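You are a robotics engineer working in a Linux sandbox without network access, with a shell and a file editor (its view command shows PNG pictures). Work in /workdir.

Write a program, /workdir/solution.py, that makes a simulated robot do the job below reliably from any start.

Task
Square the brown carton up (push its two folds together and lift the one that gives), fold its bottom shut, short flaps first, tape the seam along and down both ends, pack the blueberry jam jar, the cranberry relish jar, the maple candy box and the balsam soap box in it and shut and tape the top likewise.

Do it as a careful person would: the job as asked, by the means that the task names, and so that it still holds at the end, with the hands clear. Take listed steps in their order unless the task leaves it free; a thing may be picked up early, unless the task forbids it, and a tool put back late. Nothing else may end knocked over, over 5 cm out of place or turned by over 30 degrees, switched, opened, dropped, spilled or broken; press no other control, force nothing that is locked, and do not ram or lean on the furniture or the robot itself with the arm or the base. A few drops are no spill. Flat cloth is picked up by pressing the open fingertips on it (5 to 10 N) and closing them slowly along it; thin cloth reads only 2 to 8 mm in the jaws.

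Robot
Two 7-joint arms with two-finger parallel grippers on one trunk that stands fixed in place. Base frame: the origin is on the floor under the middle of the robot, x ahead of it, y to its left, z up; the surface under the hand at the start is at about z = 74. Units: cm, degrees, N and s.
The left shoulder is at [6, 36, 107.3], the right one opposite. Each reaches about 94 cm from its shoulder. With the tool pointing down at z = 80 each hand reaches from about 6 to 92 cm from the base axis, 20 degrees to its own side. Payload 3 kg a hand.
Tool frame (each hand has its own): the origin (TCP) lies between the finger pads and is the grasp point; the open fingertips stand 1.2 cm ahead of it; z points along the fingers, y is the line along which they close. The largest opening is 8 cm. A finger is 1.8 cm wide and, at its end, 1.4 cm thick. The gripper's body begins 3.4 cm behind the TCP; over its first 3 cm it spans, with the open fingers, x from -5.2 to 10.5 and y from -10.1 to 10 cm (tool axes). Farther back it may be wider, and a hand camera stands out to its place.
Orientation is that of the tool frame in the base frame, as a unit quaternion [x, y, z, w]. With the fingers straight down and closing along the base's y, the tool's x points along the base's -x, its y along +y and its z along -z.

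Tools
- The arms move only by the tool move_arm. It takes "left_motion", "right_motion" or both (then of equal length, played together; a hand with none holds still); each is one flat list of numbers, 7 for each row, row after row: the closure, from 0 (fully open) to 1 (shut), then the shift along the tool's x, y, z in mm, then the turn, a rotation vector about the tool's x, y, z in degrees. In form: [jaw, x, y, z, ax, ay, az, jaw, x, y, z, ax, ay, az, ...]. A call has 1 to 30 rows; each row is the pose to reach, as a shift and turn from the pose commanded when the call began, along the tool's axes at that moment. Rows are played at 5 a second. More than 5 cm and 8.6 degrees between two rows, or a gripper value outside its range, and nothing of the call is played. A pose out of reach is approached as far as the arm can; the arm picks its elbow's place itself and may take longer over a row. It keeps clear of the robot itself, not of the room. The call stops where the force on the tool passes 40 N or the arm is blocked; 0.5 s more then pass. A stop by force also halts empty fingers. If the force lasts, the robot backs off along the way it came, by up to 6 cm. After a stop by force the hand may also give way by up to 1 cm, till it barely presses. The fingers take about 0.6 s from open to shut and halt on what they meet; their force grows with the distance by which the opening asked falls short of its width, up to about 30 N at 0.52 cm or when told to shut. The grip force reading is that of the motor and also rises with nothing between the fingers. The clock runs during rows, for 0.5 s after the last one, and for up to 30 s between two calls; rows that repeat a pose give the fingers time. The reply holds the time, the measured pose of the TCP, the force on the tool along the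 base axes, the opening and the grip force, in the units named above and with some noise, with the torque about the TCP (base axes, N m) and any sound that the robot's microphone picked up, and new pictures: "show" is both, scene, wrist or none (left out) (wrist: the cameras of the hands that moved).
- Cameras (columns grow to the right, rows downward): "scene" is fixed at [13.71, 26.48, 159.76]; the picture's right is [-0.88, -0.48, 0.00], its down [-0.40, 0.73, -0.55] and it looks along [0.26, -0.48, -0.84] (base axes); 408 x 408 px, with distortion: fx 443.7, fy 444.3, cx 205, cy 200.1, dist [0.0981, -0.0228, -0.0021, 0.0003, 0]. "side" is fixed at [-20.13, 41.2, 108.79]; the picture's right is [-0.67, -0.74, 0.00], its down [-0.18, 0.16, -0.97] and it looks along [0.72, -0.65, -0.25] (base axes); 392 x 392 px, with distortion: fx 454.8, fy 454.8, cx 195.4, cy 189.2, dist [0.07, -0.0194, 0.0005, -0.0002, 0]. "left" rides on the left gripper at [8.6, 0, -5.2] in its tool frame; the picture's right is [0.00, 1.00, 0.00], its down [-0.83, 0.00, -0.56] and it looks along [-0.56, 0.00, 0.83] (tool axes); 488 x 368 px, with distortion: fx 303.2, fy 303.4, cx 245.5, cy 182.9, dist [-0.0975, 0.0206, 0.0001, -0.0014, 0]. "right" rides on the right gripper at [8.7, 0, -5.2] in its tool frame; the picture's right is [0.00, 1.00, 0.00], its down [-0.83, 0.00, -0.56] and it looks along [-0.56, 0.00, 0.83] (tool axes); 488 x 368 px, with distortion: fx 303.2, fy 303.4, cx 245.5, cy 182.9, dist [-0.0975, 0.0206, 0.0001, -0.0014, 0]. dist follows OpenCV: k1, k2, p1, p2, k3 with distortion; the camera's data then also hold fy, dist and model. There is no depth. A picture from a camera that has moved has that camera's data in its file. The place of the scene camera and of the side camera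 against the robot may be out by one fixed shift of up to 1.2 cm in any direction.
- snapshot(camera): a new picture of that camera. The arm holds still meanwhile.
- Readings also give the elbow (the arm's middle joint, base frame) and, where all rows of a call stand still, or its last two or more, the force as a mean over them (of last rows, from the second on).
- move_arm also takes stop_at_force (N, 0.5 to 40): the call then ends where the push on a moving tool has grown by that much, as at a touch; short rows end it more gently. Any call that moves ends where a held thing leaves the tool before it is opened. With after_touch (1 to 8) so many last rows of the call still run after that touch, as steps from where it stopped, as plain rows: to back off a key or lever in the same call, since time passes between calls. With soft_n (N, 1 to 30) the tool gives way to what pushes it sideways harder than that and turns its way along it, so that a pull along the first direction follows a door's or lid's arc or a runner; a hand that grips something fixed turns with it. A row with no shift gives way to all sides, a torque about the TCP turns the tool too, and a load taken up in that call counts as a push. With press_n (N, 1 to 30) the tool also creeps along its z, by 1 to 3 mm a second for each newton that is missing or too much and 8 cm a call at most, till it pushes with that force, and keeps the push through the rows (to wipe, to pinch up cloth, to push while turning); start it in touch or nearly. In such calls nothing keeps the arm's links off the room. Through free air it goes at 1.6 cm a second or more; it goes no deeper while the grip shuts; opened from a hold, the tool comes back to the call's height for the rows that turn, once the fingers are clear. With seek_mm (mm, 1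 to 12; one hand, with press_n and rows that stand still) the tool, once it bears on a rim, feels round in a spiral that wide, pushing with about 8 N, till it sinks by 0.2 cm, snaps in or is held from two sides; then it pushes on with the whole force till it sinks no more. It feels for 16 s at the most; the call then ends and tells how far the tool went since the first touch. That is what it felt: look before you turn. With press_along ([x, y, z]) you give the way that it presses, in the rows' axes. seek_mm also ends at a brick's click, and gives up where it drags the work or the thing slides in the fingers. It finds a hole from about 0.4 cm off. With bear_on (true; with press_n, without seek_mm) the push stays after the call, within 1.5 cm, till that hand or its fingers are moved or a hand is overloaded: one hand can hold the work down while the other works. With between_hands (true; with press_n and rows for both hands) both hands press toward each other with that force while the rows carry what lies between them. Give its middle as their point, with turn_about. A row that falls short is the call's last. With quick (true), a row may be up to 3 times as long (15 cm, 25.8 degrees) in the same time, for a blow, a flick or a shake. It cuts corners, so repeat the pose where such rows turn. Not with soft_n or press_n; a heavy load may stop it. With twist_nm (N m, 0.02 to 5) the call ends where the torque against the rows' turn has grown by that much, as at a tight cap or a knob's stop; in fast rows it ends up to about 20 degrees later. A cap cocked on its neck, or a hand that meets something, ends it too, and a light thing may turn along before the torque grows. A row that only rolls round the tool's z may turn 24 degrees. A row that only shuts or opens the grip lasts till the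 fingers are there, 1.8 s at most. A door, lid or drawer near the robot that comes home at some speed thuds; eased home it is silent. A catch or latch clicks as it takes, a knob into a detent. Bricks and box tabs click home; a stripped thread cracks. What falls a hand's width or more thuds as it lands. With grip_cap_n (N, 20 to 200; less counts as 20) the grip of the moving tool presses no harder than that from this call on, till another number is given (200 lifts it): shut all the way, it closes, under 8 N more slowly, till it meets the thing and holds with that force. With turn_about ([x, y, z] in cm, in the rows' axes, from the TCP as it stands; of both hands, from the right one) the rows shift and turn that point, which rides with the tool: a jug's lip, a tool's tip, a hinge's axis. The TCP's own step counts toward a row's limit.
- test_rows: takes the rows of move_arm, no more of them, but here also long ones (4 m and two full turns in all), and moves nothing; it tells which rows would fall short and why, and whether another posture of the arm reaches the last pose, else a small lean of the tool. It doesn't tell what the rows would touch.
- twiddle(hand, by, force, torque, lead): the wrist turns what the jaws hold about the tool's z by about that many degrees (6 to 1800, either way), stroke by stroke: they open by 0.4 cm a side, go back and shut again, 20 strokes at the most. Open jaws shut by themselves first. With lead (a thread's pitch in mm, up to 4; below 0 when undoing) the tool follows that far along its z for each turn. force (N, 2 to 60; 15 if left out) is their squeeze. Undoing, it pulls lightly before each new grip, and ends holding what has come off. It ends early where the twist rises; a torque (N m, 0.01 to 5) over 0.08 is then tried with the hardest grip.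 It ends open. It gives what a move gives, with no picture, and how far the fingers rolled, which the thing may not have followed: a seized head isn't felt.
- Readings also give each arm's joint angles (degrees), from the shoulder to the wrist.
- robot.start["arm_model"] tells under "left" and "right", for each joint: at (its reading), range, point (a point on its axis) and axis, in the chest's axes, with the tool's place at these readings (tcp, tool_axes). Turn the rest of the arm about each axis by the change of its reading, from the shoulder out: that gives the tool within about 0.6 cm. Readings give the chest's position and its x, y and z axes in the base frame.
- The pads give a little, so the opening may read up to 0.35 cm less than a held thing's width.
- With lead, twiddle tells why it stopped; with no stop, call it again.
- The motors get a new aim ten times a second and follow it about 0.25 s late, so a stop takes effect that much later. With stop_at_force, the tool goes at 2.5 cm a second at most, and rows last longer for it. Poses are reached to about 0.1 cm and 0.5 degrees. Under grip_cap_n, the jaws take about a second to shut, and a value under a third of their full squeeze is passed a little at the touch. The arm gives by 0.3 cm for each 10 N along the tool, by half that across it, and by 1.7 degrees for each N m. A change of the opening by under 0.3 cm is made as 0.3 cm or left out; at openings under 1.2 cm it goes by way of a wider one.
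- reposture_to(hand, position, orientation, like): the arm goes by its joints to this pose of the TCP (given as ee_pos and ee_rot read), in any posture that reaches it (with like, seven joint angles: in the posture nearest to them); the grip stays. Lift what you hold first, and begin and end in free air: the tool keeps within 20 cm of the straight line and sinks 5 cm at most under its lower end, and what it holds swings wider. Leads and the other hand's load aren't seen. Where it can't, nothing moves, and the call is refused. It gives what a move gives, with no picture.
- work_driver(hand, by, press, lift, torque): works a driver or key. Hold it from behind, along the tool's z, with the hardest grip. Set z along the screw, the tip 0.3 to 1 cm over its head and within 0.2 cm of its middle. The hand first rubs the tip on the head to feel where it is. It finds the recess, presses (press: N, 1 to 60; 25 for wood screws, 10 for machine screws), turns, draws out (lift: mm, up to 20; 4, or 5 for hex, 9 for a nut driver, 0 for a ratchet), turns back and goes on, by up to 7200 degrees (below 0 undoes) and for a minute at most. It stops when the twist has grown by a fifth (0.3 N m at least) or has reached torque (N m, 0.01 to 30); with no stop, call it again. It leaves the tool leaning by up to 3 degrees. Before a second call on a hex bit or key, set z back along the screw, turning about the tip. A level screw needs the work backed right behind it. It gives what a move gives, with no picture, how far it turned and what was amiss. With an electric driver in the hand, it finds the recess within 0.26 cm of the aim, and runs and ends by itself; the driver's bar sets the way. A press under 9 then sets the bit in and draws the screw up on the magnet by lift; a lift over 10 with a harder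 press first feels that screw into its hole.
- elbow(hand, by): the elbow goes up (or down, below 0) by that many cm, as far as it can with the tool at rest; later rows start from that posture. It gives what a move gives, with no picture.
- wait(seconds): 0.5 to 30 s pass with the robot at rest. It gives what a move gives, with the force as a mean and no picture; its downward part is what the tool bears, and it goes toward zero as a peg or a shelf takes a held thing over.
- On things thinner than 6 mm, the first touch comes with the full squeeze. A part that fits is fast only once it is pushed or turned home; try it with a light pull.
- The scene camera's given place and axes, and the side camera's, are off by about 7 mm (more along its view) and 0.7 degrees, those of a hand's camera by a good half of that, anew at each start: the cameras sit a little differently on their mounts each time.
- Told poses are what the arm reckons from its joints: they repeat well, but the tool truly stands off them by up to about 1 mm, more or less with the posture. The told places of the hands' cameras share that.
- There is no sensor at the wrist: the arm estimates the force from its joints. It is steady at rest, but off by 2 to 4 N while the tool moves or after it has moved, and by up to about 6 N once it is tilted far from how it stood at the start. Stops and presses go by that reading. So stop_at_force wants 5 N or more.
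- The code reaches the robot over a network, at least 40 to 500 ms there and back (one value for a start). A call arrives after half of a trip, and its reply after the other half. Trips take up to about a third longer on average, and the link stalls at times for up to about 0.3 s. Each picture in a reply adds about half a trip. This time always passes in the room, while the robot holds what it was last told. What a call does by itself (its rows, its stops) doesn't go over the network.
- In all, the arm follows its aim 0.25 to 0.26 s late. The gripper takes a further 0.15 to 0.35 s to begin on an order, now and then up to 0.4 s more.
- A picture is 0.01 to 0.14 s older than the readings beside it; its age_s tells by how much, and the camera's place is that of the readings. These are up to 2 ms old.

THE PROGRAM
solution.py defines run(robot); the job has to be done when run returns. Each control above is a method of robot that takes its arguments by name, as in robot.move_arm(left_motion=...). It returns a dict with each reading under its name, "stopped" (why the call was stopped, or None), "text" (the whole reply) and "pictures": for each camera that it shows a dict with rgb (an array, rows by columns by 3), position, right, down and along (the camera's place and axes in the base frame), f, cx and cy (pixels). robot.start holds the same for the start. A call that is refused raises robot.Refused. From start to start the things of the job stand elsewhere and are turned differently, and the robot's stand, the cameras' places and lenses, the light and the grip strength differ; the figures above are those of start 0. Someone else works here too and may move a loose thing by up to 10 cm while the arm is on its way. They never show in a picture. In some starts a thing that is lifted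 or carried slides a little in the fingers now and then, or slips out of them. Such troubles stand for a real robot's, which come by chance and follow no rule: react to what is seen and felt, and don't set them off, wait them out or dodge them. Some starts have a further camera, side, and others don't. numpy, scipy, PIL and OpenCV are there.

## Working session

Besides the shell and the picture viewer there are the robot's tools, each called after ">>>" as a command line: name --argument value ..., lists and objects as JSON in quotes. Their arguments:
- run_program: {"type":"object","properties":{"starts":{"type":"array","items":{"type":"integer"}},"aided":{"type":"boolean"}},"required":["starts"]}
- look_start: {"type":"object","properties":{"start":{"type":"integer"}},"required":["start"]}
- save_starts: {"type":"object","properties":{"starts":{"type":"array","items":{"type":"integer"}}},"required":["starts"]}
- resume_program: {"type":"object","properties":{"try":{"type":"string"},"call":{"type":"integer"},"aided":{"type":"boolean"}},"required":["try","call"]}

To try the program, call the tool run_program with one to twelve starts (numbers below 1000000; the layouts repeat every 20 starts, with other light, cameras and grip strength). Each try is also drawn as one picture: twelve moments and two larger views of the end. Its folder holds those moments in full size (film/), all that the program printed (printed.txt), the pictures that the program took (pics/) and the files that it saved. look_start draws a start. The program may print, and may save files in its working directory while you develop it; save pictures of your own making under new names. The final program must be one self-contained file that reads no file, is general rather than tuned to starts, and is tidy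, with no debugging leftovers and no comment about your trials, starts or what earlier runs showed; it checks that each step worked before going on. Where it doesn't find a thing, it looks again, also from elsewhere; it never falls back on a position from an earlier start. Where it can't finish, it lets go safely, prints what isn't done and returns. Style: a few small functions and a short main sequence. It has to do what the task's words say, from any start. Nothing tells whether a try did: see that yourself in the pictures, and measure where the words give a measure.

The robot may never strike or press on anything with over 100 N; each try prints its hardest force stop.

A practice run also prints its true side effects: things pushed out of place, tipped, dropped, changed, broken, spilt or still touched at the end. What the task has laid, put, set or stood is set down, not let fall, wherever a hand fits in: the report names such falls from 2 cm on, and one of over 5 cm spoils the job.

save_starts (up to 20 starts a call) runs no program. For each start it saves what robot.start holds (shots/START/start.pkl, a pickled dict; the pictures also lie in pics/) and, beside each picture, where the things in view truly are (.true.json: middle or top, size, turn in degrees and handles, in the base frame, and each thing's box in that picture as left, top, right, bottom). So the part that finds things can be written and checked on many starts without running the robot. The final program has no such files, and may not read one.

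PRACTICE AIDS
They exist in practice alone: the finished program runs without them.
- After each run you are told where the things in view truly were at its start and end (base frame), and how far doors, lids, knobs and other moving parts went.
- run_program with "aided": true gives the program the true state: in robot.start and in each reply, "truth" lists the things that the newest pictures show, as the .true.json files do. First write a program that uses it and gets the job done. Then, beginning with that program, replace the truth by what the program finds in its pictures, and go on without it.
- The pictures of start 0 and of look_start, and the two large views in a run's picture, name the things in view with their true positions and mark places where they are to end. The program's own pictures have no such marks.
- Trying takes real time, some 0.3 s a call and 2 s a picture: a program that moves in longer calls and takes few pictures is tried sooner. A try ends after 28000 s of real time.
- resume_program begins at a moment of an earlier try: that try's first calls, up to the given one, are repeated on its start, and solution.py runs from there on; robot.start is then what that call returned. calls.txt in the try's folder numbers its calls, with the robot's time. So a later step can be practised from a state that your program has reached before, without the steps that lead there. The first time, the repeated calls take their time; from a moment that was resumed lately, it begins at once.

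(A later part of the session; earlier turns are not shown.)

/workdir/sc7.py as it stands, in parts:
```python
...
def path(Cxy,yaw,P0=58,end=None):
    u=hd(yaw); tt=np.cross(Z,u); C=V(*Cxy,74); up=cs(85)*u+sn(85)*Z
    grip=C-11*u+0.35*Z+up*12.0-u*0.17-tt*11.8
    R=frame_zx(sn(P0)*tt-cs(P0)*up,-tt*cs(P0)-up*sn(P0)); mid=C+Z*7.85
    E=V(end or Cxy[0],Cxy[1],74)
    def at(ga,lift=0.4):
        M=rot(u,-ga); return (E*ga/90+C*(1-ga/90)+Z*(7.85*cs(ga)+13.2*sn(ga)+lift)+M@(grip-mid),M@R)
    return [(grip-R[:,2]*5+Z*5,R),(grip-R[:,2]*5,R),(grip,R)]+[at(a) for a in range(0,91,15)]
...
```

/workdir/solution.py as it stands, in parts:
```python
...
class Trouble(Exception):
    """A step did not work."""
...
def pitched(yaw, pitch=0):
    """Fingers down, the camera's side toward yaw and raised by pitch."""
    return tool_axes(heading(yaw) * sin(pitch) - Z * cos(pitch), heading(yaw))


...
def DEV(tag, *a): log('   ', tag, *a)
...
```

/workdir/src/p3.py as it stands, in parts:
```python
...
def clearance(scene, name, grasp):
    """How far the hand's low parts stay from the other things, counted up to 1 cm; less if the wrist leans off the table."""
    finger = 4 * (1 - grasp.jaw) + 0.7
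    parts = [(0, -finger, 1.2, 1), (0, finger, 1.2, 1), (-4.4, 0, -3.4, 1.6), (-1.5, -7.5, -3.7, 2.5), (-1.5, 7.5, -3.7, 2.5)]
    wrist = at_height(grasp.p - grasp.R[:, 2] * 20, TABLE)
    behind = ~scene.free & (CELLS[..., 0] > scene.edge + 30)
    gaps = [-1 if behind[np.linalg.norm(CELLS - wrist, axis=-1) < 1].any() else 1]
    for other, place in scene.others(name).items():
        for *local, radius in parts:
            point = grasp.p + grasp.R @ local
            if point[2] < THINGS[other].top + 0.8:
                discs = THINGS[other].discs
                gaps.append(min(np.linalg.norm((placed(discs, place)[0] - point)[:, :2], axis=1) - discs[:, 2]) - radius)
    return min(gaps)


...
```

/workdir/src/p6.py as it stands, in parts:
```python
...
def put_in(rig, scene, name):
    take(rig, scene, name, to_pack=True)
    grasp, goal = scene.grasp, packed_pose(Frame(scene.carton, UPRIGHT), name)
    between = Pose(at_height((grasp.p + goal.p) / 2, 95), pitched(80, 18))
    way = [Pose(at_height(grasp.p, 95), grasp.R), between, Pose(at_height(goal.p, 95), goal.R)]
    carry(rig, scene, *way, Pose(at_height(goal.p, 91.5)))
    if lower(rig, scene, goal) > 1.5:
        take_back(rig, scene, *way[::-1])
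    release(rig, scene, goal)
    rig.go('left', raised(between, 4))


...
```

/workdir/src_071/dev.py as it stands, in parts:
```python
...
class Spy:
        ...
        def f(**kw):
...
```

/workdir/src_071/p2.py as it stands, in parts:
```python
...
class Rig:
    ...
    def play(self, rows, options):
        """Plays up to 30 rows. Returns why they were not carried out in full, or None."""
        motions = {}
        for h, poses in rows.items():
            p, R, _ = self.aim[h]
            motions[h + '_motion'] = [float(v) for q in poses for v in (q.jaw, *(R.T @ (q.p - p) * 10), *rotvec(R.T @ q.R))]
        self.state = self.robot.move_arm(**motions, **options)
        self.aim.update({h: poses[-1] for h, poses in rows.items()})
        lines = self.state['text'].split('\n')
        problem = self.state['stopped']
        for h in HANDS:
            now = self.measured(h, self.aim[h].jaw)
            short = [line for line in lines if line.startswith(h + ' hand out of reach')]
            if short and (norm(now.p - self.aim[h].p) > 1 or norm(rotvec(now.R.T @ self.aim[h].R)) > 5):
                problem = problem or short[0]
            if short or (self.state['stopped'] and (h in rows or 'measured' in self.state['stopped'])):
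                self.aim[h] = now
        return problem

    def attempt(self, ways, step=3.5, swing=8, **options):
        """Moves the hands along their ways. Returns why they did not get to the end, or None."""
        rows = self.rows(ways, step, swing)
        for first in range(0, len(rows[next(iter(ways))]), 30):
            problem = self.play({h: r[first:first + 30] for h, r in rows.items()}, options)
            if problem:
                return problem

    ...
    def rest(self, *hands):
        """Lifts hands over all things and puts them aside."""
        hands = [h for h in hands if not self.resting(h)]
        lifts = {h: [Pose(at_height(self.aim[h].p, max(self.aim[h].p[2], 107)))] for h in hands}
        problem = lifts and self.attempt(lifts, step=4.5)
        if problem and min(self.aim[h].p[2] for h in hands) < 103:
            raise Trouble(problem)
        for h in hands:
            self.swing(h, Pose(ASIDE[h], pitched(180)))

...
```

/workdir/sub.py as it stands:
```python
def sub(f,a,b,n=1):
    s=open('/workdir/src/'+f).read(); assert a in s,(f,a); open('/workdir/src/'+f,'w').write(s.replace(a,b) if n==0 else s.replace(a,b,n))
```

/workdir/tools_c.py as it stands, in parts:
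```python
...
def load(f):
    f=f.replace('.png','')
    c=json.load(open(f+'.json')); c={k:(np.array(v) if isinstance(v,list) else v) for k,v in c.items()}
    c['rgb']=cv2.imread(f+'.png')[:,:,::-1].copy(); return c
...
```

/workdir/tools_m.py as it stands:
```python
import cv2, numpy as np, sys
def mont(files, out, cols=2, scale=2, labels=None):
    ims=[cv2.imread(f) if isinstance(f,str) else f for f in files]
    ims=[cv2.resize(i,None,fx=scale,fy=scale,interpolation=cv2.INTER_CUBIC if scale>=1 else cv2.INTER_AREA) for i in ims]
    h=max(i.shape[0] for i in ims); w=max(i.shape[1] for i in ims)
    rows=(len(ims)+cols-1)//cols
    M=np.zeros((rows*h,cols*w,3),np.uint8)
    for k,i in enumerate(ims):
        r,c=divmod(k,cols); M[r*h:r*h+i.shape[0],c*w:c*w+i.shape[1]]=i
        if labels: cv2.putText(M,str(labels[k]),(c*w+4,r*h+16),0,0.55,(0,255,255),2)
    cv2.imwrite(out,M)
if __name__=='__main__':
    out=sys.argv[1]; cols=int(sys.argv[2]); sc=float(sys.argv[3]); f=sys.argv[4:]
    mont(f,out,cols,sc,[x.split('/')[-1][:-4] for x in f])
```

View /workdir/tmp/a.png

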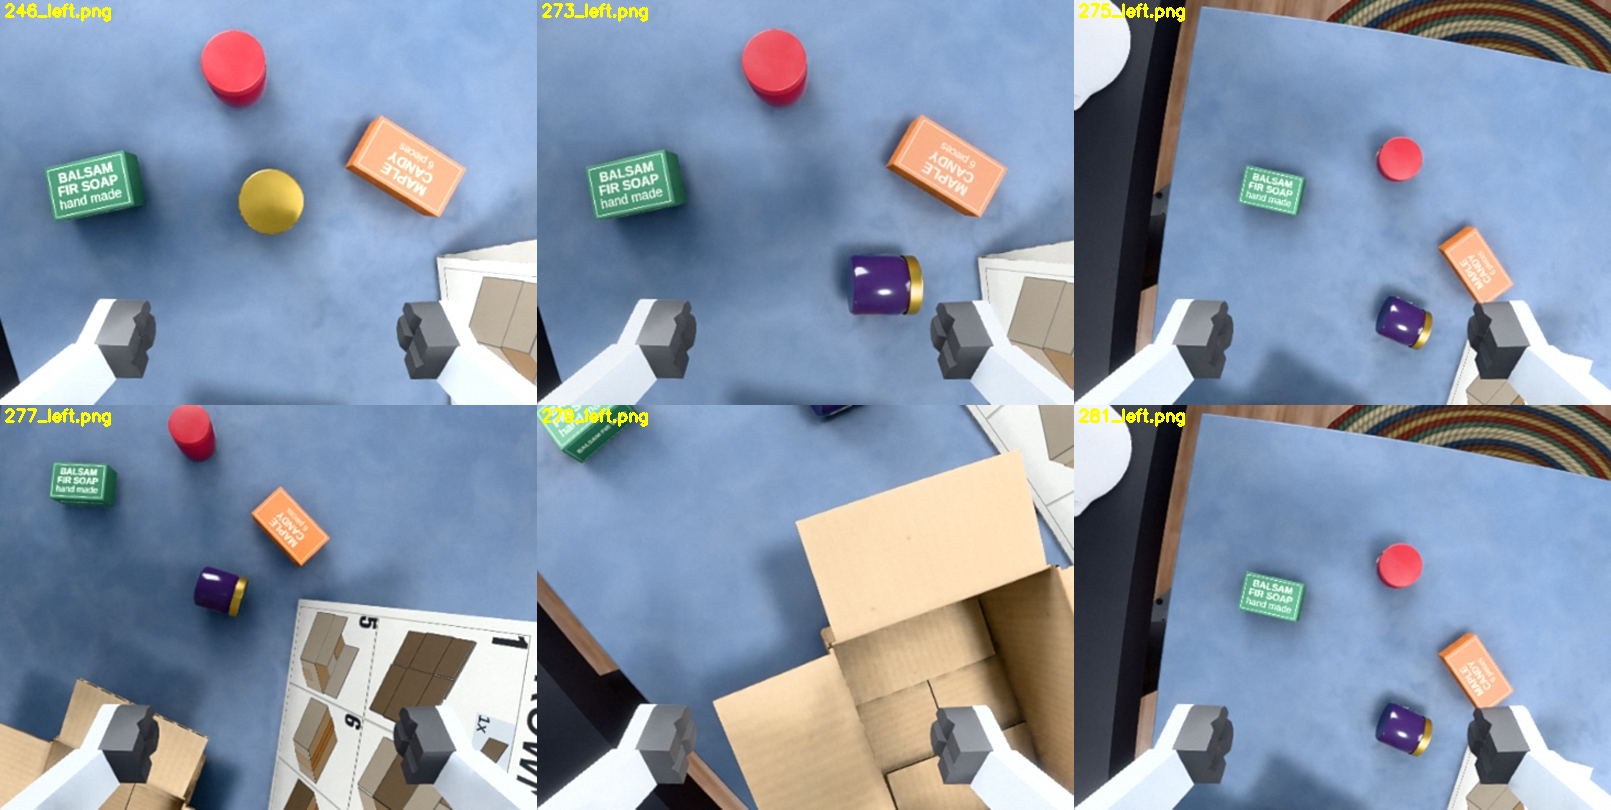

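```bash
cd /workdir; cat > tmp/ed.py <<'EOF'
import sys; sys.path.insert(0,'/workdir')
from sub import sub
sub('p2.py', '''        problem = lifts and self.attempt(lifts, step=4.5)
        if problem and min(self.aim[h].p[2] for h in hands) < 103:
            raise Trouble(problem)
''', '''        problem = lifts and self.attempt(lifts, step=4.5)
        if problem and min(self.aim[h].p[2] for h in hands) < (103 if self.state['stopped'] else 93):
            raise Trouble(problem)
''')
sub('p3.py', "counted up to 1 cm;", "counted up to 0.5 cm;")
sub('p3.py', ".any() else 1]", ".any() else 0.5]")
sub('p6.py', "pitched(80, 18))", "pitched(100, 18))")
sub('p2.py', '''        self.state = self.robot.move_arm(**motions, **options)
''', '''        try:
            self.state = self.robot.move_arm(**motions, **options)
        except self.robot.Refused as why:
            return f'a move was refused: {why}'
''')
EOF
python3 tmp/ed.py; cat > mkf.sh <<'EOF'
#!/bin/bash
# final build
cd /workdir; cat src/p[0-7].py | grep -v "^ *DEV(" > solution.py
cd tmp && python3 -c "import sys; sys.path.insert(0,'..'); import solution"; python3 -m pyflakes ../solution.py; wc -l ../solution.py; md5sum ../solution.py
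EOF
chmod +x mkf.sh; ./mkf.sh
```

```text
1356 ../solution.py
b3fd50fb404f827750a2ce984747547f  ../solution.py
python3.13: No module named pyflakes
```

>>> run_program --starts '[211,226,209,216,203,217,200,208]'

```text
start 211: the program ran to its end; ended at 475 s after 193 calls; force stops 0; side effects: none; picture: runs/075_start211/film.png
truly, at the start (base frame, cm): brown carton middle [48.0, -4.0, 74.2], turned -90.0 degrees; blueberry jam jar middle [52.2, 15.1, 76.8], turned 102.0 degrees; brown carton inside top [43.0, -4.0, 81.8], turned -90.0 degrees; cranberry relish jar middle [53.1, 24.0, 76.8], turned -40.0 degrees; maple candy box middle [36.0, 18.7, 75.5], turned 67.0 degrees; balsam soap box middle [43.7, 29.7, 75.5], turned -169.0 degrees; brown carton back top flap middle [57.4, -19.0, 75.1], turned to 0.0 degrees (shut 90.0, open 0.0); brown carton right top flap middle [57.0, -22.5, 74.4], turned to -0.0 degrees (shut 90.0, open 0.0); brown carton front top flap middle [57.4, -4.0, 74.2], turned to 0.0 degrees (shut 90.0, open 0.0); brown carton back wall middle [48.0, -19.0, 75.1], turned to 178.0 degrees (shut 90.0, open 0.0); brown carton left top flap middle [57.0, -0.5, 74.8], turned to 0.0 degrees (shut 90.0, open 0.0); carton leaflet middle [82.0, -11.5, 87.3], turned -90.0 degrees; brown carton right wall middle [48.0, -22.5, 74.4], turned to 2.0 degrees (shut 90.0, open 0.0); brown carton left wall middle [48.0, -0.5, 74.8], turned to 2.0 degrees (shut 90.0, open 0.0); brown carton back bottom flap middle [38.6, -19.0, 75.1], turned to 0.0 degrees (shut 90.0, open 0.0); brown carton right bottom flap middle [39.0, -22.5, 74.4], turned to -0.0 degrees (shut 90.0, open 0.0)
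truly, at the end (base frame, cm): brown carton middle [35.1, -22.4, 87.1], turned -104.0 degrees; blueberry jam jar middle [52.2, 15.1, 76.8], turned 102.0 degrees; brown carton inside top [42.6, -24.3, 92.1], turned -104.0 degrees; cranberry relish jar middle [53.1, 24.0, 76.8], turned -40.0 degrees; maple candy box middle [36.0, 18.7, 75.5], turned 67.0 degrees; balsam soap box middle [43.7, 29.7, 75.5], turned -169.0 degrees; brown carton right bottom flap middle [40.7, -31.2, 92.0], turned to 95.6 degrees (shut 90.0, open 0.0); red tape gun middle [41.3, -46.4, 78.9], turned -50.0 degrees; brown carton right wall middle [39.9, -34.9, 87.1], turned to 92.0 degrees (shut 90.0, open 0.0); brown carton back bottom flap middle [47.2, -25.0, 95.0], turned to 53.3 degrees (shut 90.0, open 0.0); brown carton front bottom flap middle [38.1, -23.2, 95.0], turned to 53.4 degrees (shut 90.0, open 0.0); brown carton back wall middle [50.1, -25.7, 87.1], turned to 88.0 degrees (shut 90.0, open 0.0); brown carton right top flap middle [39.8, -34.9, 78.2], turned to 0.4 degrees (shut 90.0, open 0.0); brown carton left wall middle [45.4, -13.2, 87.1], turned to 92.0 degrees (shut 90.0, open 0.0); brown carton left bottom flap middle [44.6, -16.9, 92.0], turned to 94.3 degrees (shut 90.0, open 0.0); brown carton back top flap middle [50.1, -25.7, 77.8], turned to 0.7 degrees (shut 90.0, open 0.0)
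truly, parts that move: brown carton back top flap turns from 90 (shut) to 0 (open) degrees: 0 at the start, 0 to 1.6 on the way, 0.7 at the end; brown carton right top flap turns from 90 (shut) to 0 (open) degrees: -0 at the start, -0 to 0.4 on the way, 0.4 at the end; brown carton front top flap turns from 90 (shut) to 0 (open) degrees: 0 at the start, 0 to 0.7 on the way, 0.4 at the end; brown carton back wall turns from 90 (shut) to 0 (open) degrees: 178 at the start, 45 to 178 on the way, 88 at the end; brown carton left top flap turns from 90 (shut) to 0 (open) degrees: 0 at the start, 0 to 0 on the way, -0 at the end; brown carton right wall turns from 90 (shut) to 0 (open) degrees: 2 at the start, 2 to 135 on the way, 92 at the end; brown carton left wall turns from 90 (shut) to 0 (open) degrees: 2 at the start, 2 to 135 on the way, 92 at the end; brown carton back bottom flap turns from 90 (shut) to 0 (open) degrees: 0 at the start, 0 to 90.4 on the way, 53.3 at the end
the tape gun slipped; it is taken up again
Stopped: the tape gun cannot be taken up again. Not done: shut and tape its bottom, turn it over, open its top, pack the goods, shut and tape its top, put the tape gun back.

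start 226: the program ran to its end; ended at 1165 s after 493 calls; force stops 0; side effects: balsam soap box was let fall 2 cm into its place; picture: runs/075_start226/film.png
truly, at the start (base frame, cm): brown carton middle [61.3, -20.5, 74.2], turned -106.0 degrees; blueberry jam jar middle [73.5, 4.1, 76.8], turned 84.0 degrees; brown carton inside top [56.5, -19.1, 81.8], turned -106.0 degrees; cranberry relish jar middle [73.7, 13.9, 76.8], turned -109.0 degrees; maple candy box middle [60.0, 3.6, 75.5], turned 170.0 degrees; balsam soap box middle [55.7, 18.0, 75.5], turned 60.0 degrees; brown carton back bottom flap middle [48.2, -32.4, 75.1], turned to 0.0 degrees (shut 90.0, open 0.0); brown carton front bottom flap middle [52.3, -17.9, 74.2], turned to 0.0 degrees (shut 90.0, open 0.0); brown carton back wall middle [57.2, -34.9, 75.1], turned to 178.0 degrees (shut 90.0, open 0.0); brown carton left bottom flap middle [53.6, -14.7, 74.8], turned to 0.0 degrees (shut 90.0, open 0.0); brown carton right bottom flap middle [47.6, -35.8, 74.4], turned to -0.0 degrees (shut 90.0, open 0.0); brown carton left wall middle [62.3, -17.1, 74.8], turned to 2.0 degrees (shut 90.0, open 0.0); brown carton back top flap middle [66.3, -37.5, 75.1], turned to 0.0 degrees (shut 90.0, open 0.0); brown carton front top flap middle [70.3, -23.0, 74.2], turned to 0.0 degrees (shut 90.0, open 0.0); brown carton left top flap middle [70.9, -19.5, 74.8], turned to 0.0 degrees (shut 90.0, open 0.0); red tape gun middle [65.4, -55.4, 76.9], turned 10.0 degrees
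truly, at the end (base frame, cm): brown carton middle [53.3, -27.9, 79.7], turned -117.0 degrees; blueberry jam jar middle [43.0, -22.9, 77.2], turned -177.0 degrees; brown carton inside top [46.5, -24.4, 74.8], turned -117.0 degrees; cranberry relish jar middle [49.3, -26.2, 77.2], turned 163.0 degrees; maple candy box middle [41.6, -29.8, 76.2], turned -21.0 degrees; balsam soap box middle [48.4, -18.1, 76.2], turned 147.0 degrees; brown carton right top flap middle [43.2, -30.9, 84.4], turned to 98.1 degrees (shut 90.0, open 0.0); brown carton right wall middle [41.4, -34.2, 79.7], turned to 90.6 degrees (shut 90.0, open 0.0); brown carton front top flap middle [49.9, -26.1, 85.3], turned to 90.7 degrees (shut 90.0, open 0.0); red tape gun middle [68.2, -55.4, 76.9], turned 8.0 degrees; brown carton back top flap middle [43.1, -22.4, 85.3], turned to 90.7 degrees (shut 90.0, open 0.0); brown carton right bottom flap middle [43.2, -30.8, 74.5], turned to 89.8 degrees (shut 90.0, open 0.0)
truly, parts that move: brown carton back bottom flap turns from 90 (shut) to 0 (open) degrees: 0 at the start, 0 to 90.6 on the way, 90.1 at the end; brown carton front bottom flap turns from 90 (shut) to 0 (open) degrees: 0 at the start, 0 to 90.5 on the way, 90.1 at the end; brown carton back wall turns from 90 (shut) to 0 (open) degrees: 178 at the start, 45 to 178 on the way, 89.4 at the end; brown carton left bottom flap turns from 90 (shut) to 0 (open) degrees: 0 at the start, -0.4 to 155.7 on the way, 89.8 at the end; brown carton right bottom flap turns from 90 (shut) to 0 (open) degrees: -0 at the start, -0 to 153.8 on the way, 89.8 at the end; brown carton left wall turns from 90 (shut) to 0 (open) degrees: 2 at the start, 2 to 135 on the way, 90.6 at the end; brown carton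 back top flap turns from 90 (shut) to 0 (open) degrees: 0 at the start, -163.6 to 90.7 on the way, 90.7 at the end; brown carton front top flap turns from 90 (shut) to 0 (open) degrees: 0 at the start, -161 to 90.9 on the way, 90.7 at the end
The carton is packed and taped at its bottom and top.

start 209: the program ran to its end; ended at 920 s after 371 calls; force stops 0; side effects: none; picture: runs/075_start209/film.png
truly, at the start (base frame, cm): brown carton middle [38.8, -10.1, 74.2], turned -11.0 degrees; blueberry jam jar middle [50.5, 13.7, 76.8], turned -41.0 degrees; brown carton inside top [37.9, -14.9, 81.8], turned -11.0 degrees; cranberry relish jar middle [53.7, 30.1, 76.8], turned 58.0 degrees; maple candy box middle [32.8, 12.6, 75.5], turned 161.0 degrees; balsam soap box middle [39.4, 24.4, 75.5], turned -111.0 degrees; brown carton back bottom flap middle [51.7, -22.2, 75.1], turned to 0.0 degrees (shut 90.0, open 0.0); brown carton back wall middle [53.5, -13.0, 75.1], turned to 178.0 degrees (shut 90.0, open 0.0); carton leaflet middle [77.7, -10.6, 87.3], turned -97.0 degrees; red tape gun middle [45.2, -37.3, 76.9], turned 14.0 degrees; brown carton right top flap middle [58.7, -4.8, 74.4], turned to -0.0 degrees (shut 90.0, open 0.0); brown carton back top flap middle [55.4, -3.8, 75.1], turned to 0.0 degrees (shut 90.0, open 0.0); brown carton front bottom flap middle [37.0, -19.3, 74.2], turned to 0.0 degrees (shut 90.0, open 0.0); brown carton left bottom flap middle [33.6, -18.2, 74.8], turned to 0.0 degrees (shut 90.0, open 0.0); brown carton left wall middle [35.4, -9.4, 74.8], turned to 2.0 degrees (shut 90.0, open 0.0); brown carton front top flap middle [40.7, -0.9, 74.2], turned to 0.0 degrees (shut 90.0, open 0.0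)
truly, at the end (base frame, cm): brown carton middle [53.8, -15.9, 79.7], turned -109.0 degrees; blueberry jam jar middle [43.5, -11.6, 77.1], turned 56.0 degrees; brown carton inside top [46.5, -13.4, 74.8], turned -109.0 degrees; cranberry relish jar middle [50.0, -14.2, 77.1], turned -34.0 degrees; maple candy box middle [43.3, -19.1, 76.2], turned 168.0 degrees; balsam soap box middle [48.2, -6.3, 76.2], turned -26.0 degrees; brown carton left top flap middle [48.8, -6.1, 84.4], turned to 97.5 degrees (shut 90.0, open 0.0); red tape gun middle [45.3, -37.4, 76.9], turned 14.0 degrees; brown carton left wall middle [50.2, -2.5, 79.7], turned to 92.3 degrees (shut 90.0, open 0.0); brown carton back top flap middle [43.0, -11.6, 85.3], turned to 90.5 degrees (shut 90.0, open 0.0); brown carton right top flap middle [44.4, -20.2, 84.8], turned to 91.7 degrees (shut 90.0, open 0.0); brown carton right wall middle [43.0, -23.7, 79.7], turned to 92.3 degrees (shut 90.0, open 0.0); brown carton front top flap middle [50.2, -14.7, 85.3], turned to 90.3 degrees (shut 90.0, open 0.0); brown carton back wall middle [39.4, -10.4, 79.7], turned to 87.7 degrees (shut 90.0, open 0.0)
truly, parts that move: brown carton back bottom flap turns from 90 (shut) to 0 (open) degrees: 0 at the start, 0 to 90.5 on the way, 90 at the end; brown carton back wall turns from 90 (shut) to 0 (open) degrees: 178 at the start, 45 to 178 on the way, 87.7 at the end; brown carton right top flap turns from 90 (shut) to 0 (open) degrees: -0 at the start, -162.4 to 153.8 on the way, 91.7 at the end; brown carton back top flap turns from 90 (shut) to 0 (open) degrees: 0 at the start, -164.1 to 90.5 on the way, 90.5 at the end; brown carton front bottom flap turns from 90 (shut) to 0 (open) degrees: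 0 at the start, 0 to 90.4 on the way, 90 at the end; brown carton left bottom flap turns from 90 (shut) to 0 (open) degrees: 0 at the start, -0.1 to 157.6 on the way, 89.7 at the end; brown carton left wall turns from 90 (shut) to 0 (open) degrees: 2 at the start, 2 to 135 on the way, 92.3 at the end; brown carton front top flap turns from 90 (shut) to 0 (open) degrees: 0 at the start, -155.2 to 90.4 on the way, 90.3 at the end
The carton is packed and taped at its bottom and top.

start 216: the program ran to its end; ended at 926 s after 353 calls; force stops 0; side effects: balsam soap box was let fall 2 cm into its place; picture: runs/075_start216/film.png
truly, at the start (base frame, cm): brown carton middle [44.4, -17.5, 74.2], turned -93.0 degrees; blueberry jam jar middle [59.0, -2.4, 76.8], turned 32.0 degrees; brown carton inside top [39.5, -17.2, 81.8], turned -93.0 degrees; cranberry relish jar middle [56.4, 17.1, 76.8], turned -167.0 degrees; maple candy box middle [44.2, 0.7, 75.5], turned -15.0 degrees; balsam soap box middle [47.0, 11.8, 75.5], turned -48.0 degrees; brown carton back top flap middle [53.0, -32.9, 75.1], turned to 0.0 degrees (shut 90.0, open 0.0); brown carton back wall middle [43.6, -32.4, 75.1], turned to 178.0 degrees (shut 90.0, open 0.0); brown carton right top flap middle [52.4, -36.4, 74.4], turned to -0.0 degrees (shut 90.0, open 0.0); brown carton right wall middle [43.4, -36.0, 74.4], turned to 2.0 degrees (shut 90.0, open 0.0); brown carton front top flap middle [53.8, -18.0, 74.2], turned to 0.0 degrees (shut 90.0, open 0.0); brown carton left top flap middle [53.6, -14.4, 74.8], turned to 0.0 degrees (shut 90.0, open 0.0); brown carton left wall middle [44.6, -14.0, 74.8], turned to 2.0 degrees (shut 90.0, open 0.0);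 brown carton back bottom flap middle [34.2, -31.9, 75.1], turned to 0.0 degrees (shut 90.0, open 0.0); brown carton right bottom flap middle [34.5, -35.5, 74.4], turned to -0.0 degrees (shut 90.0, open 0.0); brown carton front bottom flap middle [35.0, -17.0, 74.2], turned to 0.0 degrees (shut 90.0, open 0.0)
truly, at the end (base frame, cm): brown carton middle [49.1, -26.9, 79.7], turned -111.0 degrees; blueberry jam jar middle [38.3, -22.5, 77.1], turned 127.0 degrees; brown carton inside top [41.9, -24.2, 74.8], turned -111.0 degrees; cranberry relish jar middle [45.2, -25.2, 77.1], turned 111.0 degrees; maple candy box middle [38.0, -29.9, 76.2], turned 165.0 degrees; balsam soap box middle [43.6, -17.2, 76.2], turned -27.0 degrees; red tape gun middle [49.9, -59.5, 76.9], turned 9.0 degrees; brown carton right top flap middle [39.5, -30.8, 84.8], turned to 91.6 degrees (shut 90.0, open 0.0); brown carton right wall middle [38.0, -34.3, 79.7], turned to 92.2 degrees (shut 90.0, open 0.0); brown carton front top flap middle [45.5, -25.5, 85.3], turned to 90.3 degrees (shut 90.0, open 0.0); brown carton back top flap middle [38.5, -22.2, 85.3], turned to 90.3 degrees (shut 90.0, open 0.0); brown carton right bottom flap middle [39.5, -30.8, 74.5], turned to 89.7 degrees (shut 90.0, open 0.0)
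truly, parts that move: brown carton back top flap turns from 90 (shut) to 0 (open) degrees: 0 at the start, -163.5 to 90.4 on the way, 90.3 at the end; brown carton back wall turns from 90 (shut) to 0 (open) degrees: 178 at the start, 45 to 178 on the way, 87.8 at the end; brown carton right top flap turns from 90 (shut) to 0 (open) degrees: -0 at the start, -161.3 to 154.9 on the way, 91.6 at the end; brown carton right wall turns from 90 (shut) to 0 (open) degrees: 2 at the start, 2 to 135 on the way, 92.2 at the end; brown carton front top flap turns from 90 (shut) to 0 (open) degrees: 0 at the start, -158.2 to 90.4 on the way, 90.3 at the end; brown carton left top flap turns from 90 (shut) to 0 (open) degrees: 0 at the start, -159.6 to 153.7 on the way, 91.3 at the end; brown carton left wall turns from 90 (shut) to 0 (open) degrees: 2 at the start, 2 to 135 on the way, 92.2 at the end; brown carton back bottom flap turns from 90 (shut) to 0 (open) degrees: 0 at the start, 0 to 90.4 on the way, 90 at the end
The carton is packed and taped at its bottom and top.

start 203: the program ran to its end; ended at 824 s after 336 calls; force stops 0; side effects: none; picture: runs/075_start203/film.png
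truly, at the start (base frame, cm): brown carton middle [37.0, -19.2, 74.2], turned -93.0 degrees; blueberry jam jar middle [50.2, -1.8, 76.8], turned -100.0 degrees; brown carton inside top [32.0, -19.0, 81.8], turned -93.0 degrees; cranberry relish jar middle [47.2, 15.4, 76.8], turned -37.0 degrees; maple candy box middle [37.0, 0.2, 75.5], turned 63.0 degrees; balsam soap box middle [34.6, 12.6, 75.5], turned -129.0 degrees; brown carton back top flap middle [45.6, -34.7, 75.1], turned to 0.0 degrees (shut 90.0, open 0.0); carton leaflet middle [74.0, -33.3, 87.3], turned -82.0 degrees; brown carton right top flap middle [45.0, -38.2, 74.4], turned to -0.0 degrees (shut 90.0, open 0.0); brown carton back wall middle [36.2, -34.2, 75.1], turned to 178.0 degrees (shut 90.0, open 0.0); brown carton right wall middle [36.0, -37.7, 74.4], turned to 2.0 degrees (shut 90.0, open 0.0); brown carton front top flap middle [46.3, -19.7, 74.2], turned to 0.0 degrees (shut 90.0, open 0.0); brown carton left top flap middle [46.1, -16.2, 74.8], turned to 0.0 degrees (shut 90.0, open 0.0); red tape gun middle [42.7, -59.9, 76.9], turned 25.0 degrees; brown carton left wall middle [37.1, -15.7, 74.8], turned to 2.0 degrees (shut 90.0, open 0.0); brown carton back bottom flap middle [26.8, -33.7, 75.1], turned to 0.0 degrees (shut 90.0, open 0.0)
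truly, at the end (base frame, cm): brown carton middle [49.6, -27.4, 79.7], turned -111.0 degrees; blueberry jam jar middle [38.9, -23.0, 77.1], turned -2.0 degrees; brown carton inside top [42.4, -24.7, 74.8], turned -111.0 degrees; cranberry relish jar middle [45.7, -25.5, 77.1], turned -112.0 degrees; maple candy box middle [38.5, -30.4, 76.2], turned 165.0 degrees; balsam soap box middle [44.1, -17.5, 76.2], turned -26.0 degrees; red tape gun middle [43.8, -59.9, 76.9], turned 25.0 degrees; brown carton right top flap middle [40.1, -31.4, 84.7], turned to 92.8 degrees (shut 90.0, open 0.0); brown carton right wall middle [38.6, -34.9, 79.7], turned to 92.3 degrees (shut 90.0, open 0.0); brown carton front top flap middle [46.0, -26.0, 85.3], turned to 90.4 degrees (shut 90.0, open 0.0); brown carton back top flap middle [39.0, -22.7, 85.3], turned to 90.4 degrees (shut 90.0, open 0.0); brown carton right bottom flap middle [40.1, -31.3, 74.5], turned to 89.7 degrees (shut 90.0, open 0.0); carton leaflet middle [74.0, -33.8, 87.3], turned -82.0 degrees
truly, parts that move: brown carton back top flap turns from 90 (shut) to 0 (open) degrees: 0 at the start, -159.3 to 90.4 on the way, 90.4 at the end; brown carton right top flap turns from 90 (shut) to 0 (open) degrees: -0 at the start, -163.5 to 155.4 on the way, 92.8 at the end; brown carton back wall turns from 90 (shut) to 0 (open) degrees: 178 at the start, 45 to 178 on the way, 87.7 at the end; brown carton right wall turns from 90 (shut) to 0 (open) degrees: 2 at the start, 2 to 135 on the way, 92.3 at the end; brown carton front top flap turns from 90 (shut) to 0 (open) degrees: 0 at the start, -160.1 to 90.5 on the way, 90.4 at the end; brown carton left top flap turns from 90 (shut) to 0 (open) degrees: 0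 at the start, -160 to 154.9 on the way, 92.2 at the end; brown carton left wall turns from 90 (shut) to 0 (open) degrees: 2 at the start, 2 to 135 on the way, 92.3 at the end; brown carton back bottom flap turns from 90 (shut) to 0 (open) degrees: 0 at the start, 0 to 90.5 on the way, 90 at the end
The carton is packed and taped at its bottom and top.

start 217: the program ran to its end; ended at 982 s after 421 calls; force stops 0; side effects: balsam soap box was let fall 2 cm into its place; picture: runs/075_start217/film.png
truly, at the start (base frame, cm): brown carton middle [51.0, -10.3, 74.2], turned -104.0 degrees; blueberry jam jar middle [52.6, 10.0, 76.8], turned -164.0 degrees; brown carton inside top [46.1, -9.2, 81.8], turned -104.0 degrees; cranberry relish jar middle [59.3, 26.6, 76.8], turned -134.0 degrees; maple candy box middle [40.5, 9.3, 75.5], turned -102.0 degrees; balsam soap box middle [44.3, 22.0, 75.5], turned 72.0 degrees; brown carton back wall middle [47.4, -24.9, 75.1], turned to 178.0 degrees (shut 90.0, open 0.0); brown carton left wall middle [51.8, -6.9, 74.8], turned to 2.0 degrees (shut 90.0, open 0.0); brown carton back top flap middle [56.6, -27.1, 75.1], turned to 0.0 degrees (shut 90.0, open 0.0); brown carton front top flap middle [60.1, -12.5, 74.2], turned to 0.0 degrees (shut 90.0, open 0.0); brown carton left top flap middle [60.5, -9.0, 74.8], turned to 0.0 degrees (shut 90.0, open 0.0); brown carton back bottom flap middle [38.3, -22.7, 75.1], turned to 0.0 degrees (shut 90.0, open 0.0); brown carton left bottom flap middle [43.0, -4.8, 74.8], turned to 0.0 degrees (shut 90.0, open 0.0); brown carton front bottom flap middle [41.8, -8.1, 74.2], turned to 0.0 degrees (shut 90.0, open 0.0); brown carton right wall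 middle [46.6, -28.3, 74.4], turned to 2.0 degrees (shut 90.0, open 0.0); brown carton right top flap middle [55.4, -30.4, 74.4], turned to -0.0 degrees (shut 90.0, open 0.0)
truly, at the end (base frame, cm): brown carton middle [49.6, -26.8, 79.7], turned -111.0 degrees; blueberry jam jar middle [39.2, -22.1, 77.1], turned -61.0 degrees; brown carton inside top [42.4, -24.0, 74.8], turned -111.0 degrees; cranberry relish jar middle [45.3, -24.9, 77.1], turned 135.0 degrees; maple candy box middle [38.2, -29.4, 76.2], turned -16.0 degrees; balsam soap box middle [44.3, -16.8, 76.2], turned 153.0 degrees; red tape gun middle [49.8, -49.4, 76.9], turned 17.0 degrees; brown carton right top flap middle [40.0, -30.6, 84.8], turned to 91.4 degrees (shut 90.0, open 0.0); brown carton right wall middle [38.4, -34.1, 79.7], turned to 92.2 degrees (shut 90.0, open 0.0); brown carton front top flap middle [46.0, -25.4, 85.3], turned to 90.3 degrees (shut 90.0, open 0.0); brown carton back top flap middle [39.0, -22.0, 85.3], turned to 90.5 degrees (shut 90.0, open 0.0); brown carton right bottom flap middle [40.0, -30.6, 74.5], turned to 89.7 degrees (shut 90.0, open 0.0)
truly, parts that move: brown carton back wall turns from 90 (shut) to 0 (open) degrees: 178 at the start, 45 to 178 on the way, 87.8 at the end; brown carton left wall turns from 90 (shut) to 0 (open) degrees: 2 at the start, 2 to 135 on the way, 92.2 at the end; brown carton back top flap turns from 90 (shut) to 0 (open) degrees: 0 at the start, -162.7 to 90.5 on the way, 90.5 at the end; brown carton front top flap turns from 90 (shut) to 0 (open) degrees: 0 at the start, -161.3 to 90.4 on the way, 90.3 at the end; brown carton left top flap turns from 90 (shut) to 0 (open) degrees: 0 at the start, -158.5 to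 157.8 on the way, 95.5 at the end; brown carton back bottom flap turns from 90 (shut) to 0 (open) degrees: 0 at the start, 0 to 90.5 on the way, 90 at the end; brown carton left bottom flap turns from 90 (shut) to 0 (open) degrees: 0 at the start, -0.6 to 157.2 on the way, 89.7 at the end; brown carton front bottom flap turns from 90 (shut) to 0 (open) degrees: 0 at the start, 0 to 90.4 on the way, 90 at the end
the tape gun slipped; it is taken up again
the tape gun slipped; it is taken up again
The carton is packed and taped at its bottom and top.

start 200: the program ran to its end; ended at 965 s after 362 calls; force stops 0; side effects: none; picture: runs/075_start200/film.png
truly, at the start (base frame, cm): brown carton middle [43.0, -19.0, 74.2], turned -90.0 degrees; blueberry jam jar middle [52.2, -3.2, 76.8], turned -174.0 degrees; brown carton inside top [38.0, -19.0, 81.8], turned -90.0 degrees; cranberry relish jar middle [48.5, 9.6, 76.8], turned 71.0 degrees; maple candy box middle [40.1, 0.4, 75.5], turned -177.0 degrees; balsam soap box middle [35.4, 9.4, 75.5], turned -167.0 degrees; brown carton back wall middle [43.0, -34.0, 75.1], turned to 178.0 degrees (shut 90.0, open 0.0); brown carton right wall middle [43.0, -37.5, 74.4], turned to 2.0 degrees (shut 90.0, open 0.0); brown carton back top flap middle [52.4, -34.0, 75.1], turned to 0.0 degrees (shut 90.0, open 0.0); brown carton back bottom flap middle [33.6, -34.0, 75.1], turned to 0.0 degrees (shut 90.0, open 0.0); brown carton right bottom flap middle [34.0, -37.5, 74.4], turned to -0.0 degrees (shut 90.0, open 0.0); brown carton left wall middle [43.0, -15.5, 74.8], turned to 2.0 degrees (shut 90.0, open 0.0); brown carton front top flap middle [52.4, -19.0, 74.2], turned to 0.0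 degrees (shut 90.0, open 0.0); brown carton front bottom flap middle [33.6, -19.0, 74.2], turned to 0.0 degrees (shut 90.0, open 0.0); brown carton left top flap middle [52.0, -15.5, 74.8], turned to 0.0 degrees (shut 90.0, open 0.0); brown carton left bottom flap middle [34.0, -15.5, 74.8], turned to 0.0 degrees (shut 90.0, open 0.0)
truly, at the end (base frame, cm): brown carton middle [49.6, -27.3, 79.7], turned -111.0 degrees; blueberry jam jar middle [39.4, -23.1, 77.1], turned -77.0 degrees; brown carton inside top [42.4, -24.5, 74.8], turned -111.0 degrees; cranberry relish jar middle [45.9, -25.7, 77.1], turned -4.0 degrees; maple candy box middle [38.8, -30.4, 76.2], turned 164.0 degrees; balsam soap box middle [44.3, -17.3, 76.2], turned -29.0 degrees; red tape gun middle [44.6, -59.7, 76.9], turned 10.0 degrees; brown carton right top flap middle [40.1, -31.2, 84.8], turned to 91.6 degrees (shut 90.0, open 0.0); brown carton right wall middle [38.5, -34.7, 79.7], turned to 92.3 degrees (shut 90.0, open 0.0); brown carton front top flap middle [46.0, -25.9, 85.3], turned to 90.3 degrees (shut 90.0, open 0.0); brown carton back top flap middle [39.1, -22.6, 85.3], turned to 90.3 degrees (shut 90.0, open 0.0); brown carton right bottom flap middle [40.1, -31.2, 74.5], turned to 89.7 degrees (shut 90.0, open 0.0)
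truly, parts that move: brown carton back wall turns from 90 (shut) to 0 (open) degrees: 178 at the start, 45 to 178 on the way, 87.7 at the end; brown carton right wall turns from 90 (shut) to 0 (open) degrees: 2 at the start, 2 to 135 on the way, 92.3 at the end; brown carton back top flap turns from 90 (shut) to 0 (open) degrees: 0 at the start, -164.2 to 90.4 on the way, 90.3 at the end; brown carton back bottom flap turns from 90 (shut) to 0 (open) degrees: 0 at the start, 0 to 90.4 on the way, 90 at the end; brown carton right bottom flap turns from 90 (shut) to 0 (open) degrees: -0 at the start, -0 to 153.2 on the way, 89.7 at the end; brown carton left wall turns from 90 (shut) to 0 (open) degrees: 2 at the start, 2 to 135 on the way, 92.3 at the end; brown carton front top flap turns from 90 (shut) to 0 (open) degrees: 0 at the start, -153 to 90.4 on the way, 90.3 at the end; brown carton front bottom flap turns from 90 (shut) to 0 (open) degrees: 0 at the start, 0 to 90.4 on the way, 90 at the end
The carton is packed and taped at its bottom and top.

start 208: the program ran to its end; ended at 919 s after 351 calls; force stops 0; side effects: none; picture: runs/075_start208/film.png
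truly, at the start (base frame, cm): brown carton middle [41.9, -14.9, 74.2], turned -80.0 degrees; blueberry jam jar middle [57.8, 3.2, 76.8], turned -20.0 degrees; brown carton inside top [37.0, -15.8, 81.8], turned -80.0 degrees; cranberry relish jar middle [55.2, 12.6, 76.8], turned 150.0 degrees; maple candy box middle [39.0, 4.0, 75.5], turned -80.0 degrees; balsam soap box middle [45.0, 17.3, 75.5], turned 51.0 degrees; brown carton back top flap middle [53.8, -28.0, 75.1], turned to 0.0 degrees (shut 90.0, open 0.0); brown carton right top flap middle [54.0, -31.5, 74.4], turned to -0.0 degrees (shut 90.0, open 0.0); brown carton back wall middle [44.6, -29.7, 75.1], turned to 178.0 degrees (shut 90.0, open 0.0); brown carton right wall middle [45.2, -33.1, 74.4], turned to 2.0 degrees (shut 90.0, open 0.0); red tape gun middle [48.0, -50.5, 76.9], turned 24.0 degrees; brown carton back bottom flap middle [35.3, -31.3, 75.1], turned to 0.0 degrees (shut 90.0, open 0.0); brown carton right bottom flap middle [36.3, -34.7, 74.4], turned to -0.0 degrees (shut 90.0, open 0.0); brown carton front top flap middle [51.2, -13.3, 74.2], turned to 0.0 degrees (shut 90.0, open 0.0); brown carton left top flap middle [50.2, -9.9, 74.8], turned to 0.0 degrees (shut 90.0, open 0.0); brown carton left wall middle [41.3, -11.4, 74.8], turned to 2.0 degrees (shut 90.0, open 0.0)
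truly, at the end (base frame, cm): brown carton middle [49.2, -26.9, 79.7], turned -112.0 degrees; blueberry jam jar middle [39.3, -22.4, 77.1], turned 91.0 degrees; brown carton inside top [42.1, -24.1, 74.8], turned -112.0 degrees; cranberry relish jar middle [45.4, -25.0, 77.1], turned 74.0 degrees; maple candy box middle [38.3, -29.4, 76.2], turned -18.0 degrees; balsam soap box middle [43.9, -16.8, 76.2], turned 150.0 degrees; red tape gun middle [48.8, -50.1, 76.9], turned 24.0 degrees; brown carton right top flap middle [39.6, -30.7, 84.9], turned to 90.6 degrees (shut 90.0, open 0.0); brown carton right wall middle [38.1, -34.2, 79.7], turned to 92.3 degrees (shut 90.0, open 0.0); brown carton front top flap middle [45.7, -25.5, 85.3], turned to 90.3 degrees (shut 90.0, open 0.0); brown carton back top flap middle [38.7, -22.1, 85.3], turned to 90.4 degrees (shut 90.0, open 0.0); brown carton right bottom flap middle [39.6, -30.7, 74.5], turned to 89.7 degrees (shut 90.0, open 0.0)
truly, parts that move: brown carton back top flap turns from 90 (shut) to 0 (open) degrees: 0 at the start, -164.5 to 90.4 on the way, 90.4 at the end; brown carton right top flap turns from 90 (shut) to 0 (open) degrees: -0 at the start, -162.6 to 153.7 on the way, 90.6 at the end; brown carton back wall turns from 90 (shut) to 0 (open) degrees: 178 at the start, 45 to 178 on the way, 87.7 at the end; brown carton right wall turns from 90 (shut) to 0 (open) degrees: 2 at the start, 2 to 135 on the way, 92.3 at the end; brown carton back bottom flap turns from 90 (shut) to 0 (open) degrees: 0 at the start, 0 to 90.4 on the way, 90 at the end; brown carton right bottom flap turns from 90 (shut) to 0 (open) degrees: -0 at the start, -0 to 158.4 on the way, 89.7 at the end; brown carton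 front top flap turns from 90 (shut) to 0 (open) degrees: 0 at the start, -156.1 to 90.3 on the way, 90.3 at the end; brown carton left top flap turns from 90 (shut) to 0 (open) degrees: 0 at the start, -159.4 to 154.4 on the way, 92 at the end
The carton is packed and taped at its bottom and top.
```

```bash
cd /workdir; cp -r src src_075; python3 - <<'EOF'
import json,glob
fs=sorted(glob.glob('/workdir/runs/075_start211/pics/*_right.json'))
print([(f[-14:-11], *[round(x) for x in json.load(open(f))['position']]) for f in fs[-26:]])
from tools_m import mont
g=[f[:-4]+'png' for f in fs][-20:]
mont(g,'tmp/a.png',5,0.65,[x[-13:] for x in g])
EOF
sed -n '110,150p' runs/075_start211/calls.txt | cut -d' ' -f1,2,4 | tr '\n' ';'
```

```text
[('025', 49, -44, 105), ('028', 36, -49, 87), ('042', 46, -12, 118), ('055', 44, -24, 118), ('076', 42, -18, 125), ('092', 38, -18, 131), ('104', 38, -25, 131), ('117', 38, -25, 125), ('130', 38, -25, 129), ('133', 52, -54, 105), ('136', 38, -58, 87), ('141', 38, -58, 90), ('152', 40, -62, 124), ('154', 36, -40, 118), ('163', 40, -62, 124), ('165', 36, -40, 118), ('175', 40, -62, 124), ('177', 36, -40, 118), ('186', 40, -62, 124), ('188', 36, -40, 118), ('197', 40, -62, 124), ('199', 36, -40, 118), ('208', 40, -62, 124), ('210', 35, -40, 118), ('219', 40, -62, 124), ('221', 35, -40, 118)]
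110 261.0 move_arm;111 263.2 move_arm;112 263.3 snapshot;113 267.7 move_arm;114 269.4 wait;115 272.4 move_arm;116 273.2 move_arm;117 275.9 reposture_to;118 277.3 move_arm;119 279.9 reposture_to;120 282.6 move_arm;121 282.7 snapshot;122 286.4 move_arm;123 286.5 snapshot;124 289.1 reposture_to;125 299.2 move_arm;126 300.3 move_arm;127 302.7 move_arm;128 304.1 move_arm;129 306.8 reposture_to;130 309.4 move_arm;131 309.5 snapshot;132 313.1 move_arm;133 313.2 snapshot;134 315.8 reposture_to;135 325.9 move_arm;136 327.4 move_arm;137 330.1 move_arm;138 331.5 move_arm;139 334.1 reposture_to;140 336.7 move_arm;141 336.8 snapshot;142 340.5 move_arm;143 340.6 snapshot;144 343.4 reposture_to;145 353.4 move_arm;146 354.9 move_arm;147 357.1 move_arm;148 358.6 move_arm;149 361.2 reposture_to;150 363.8 move_arm;
```

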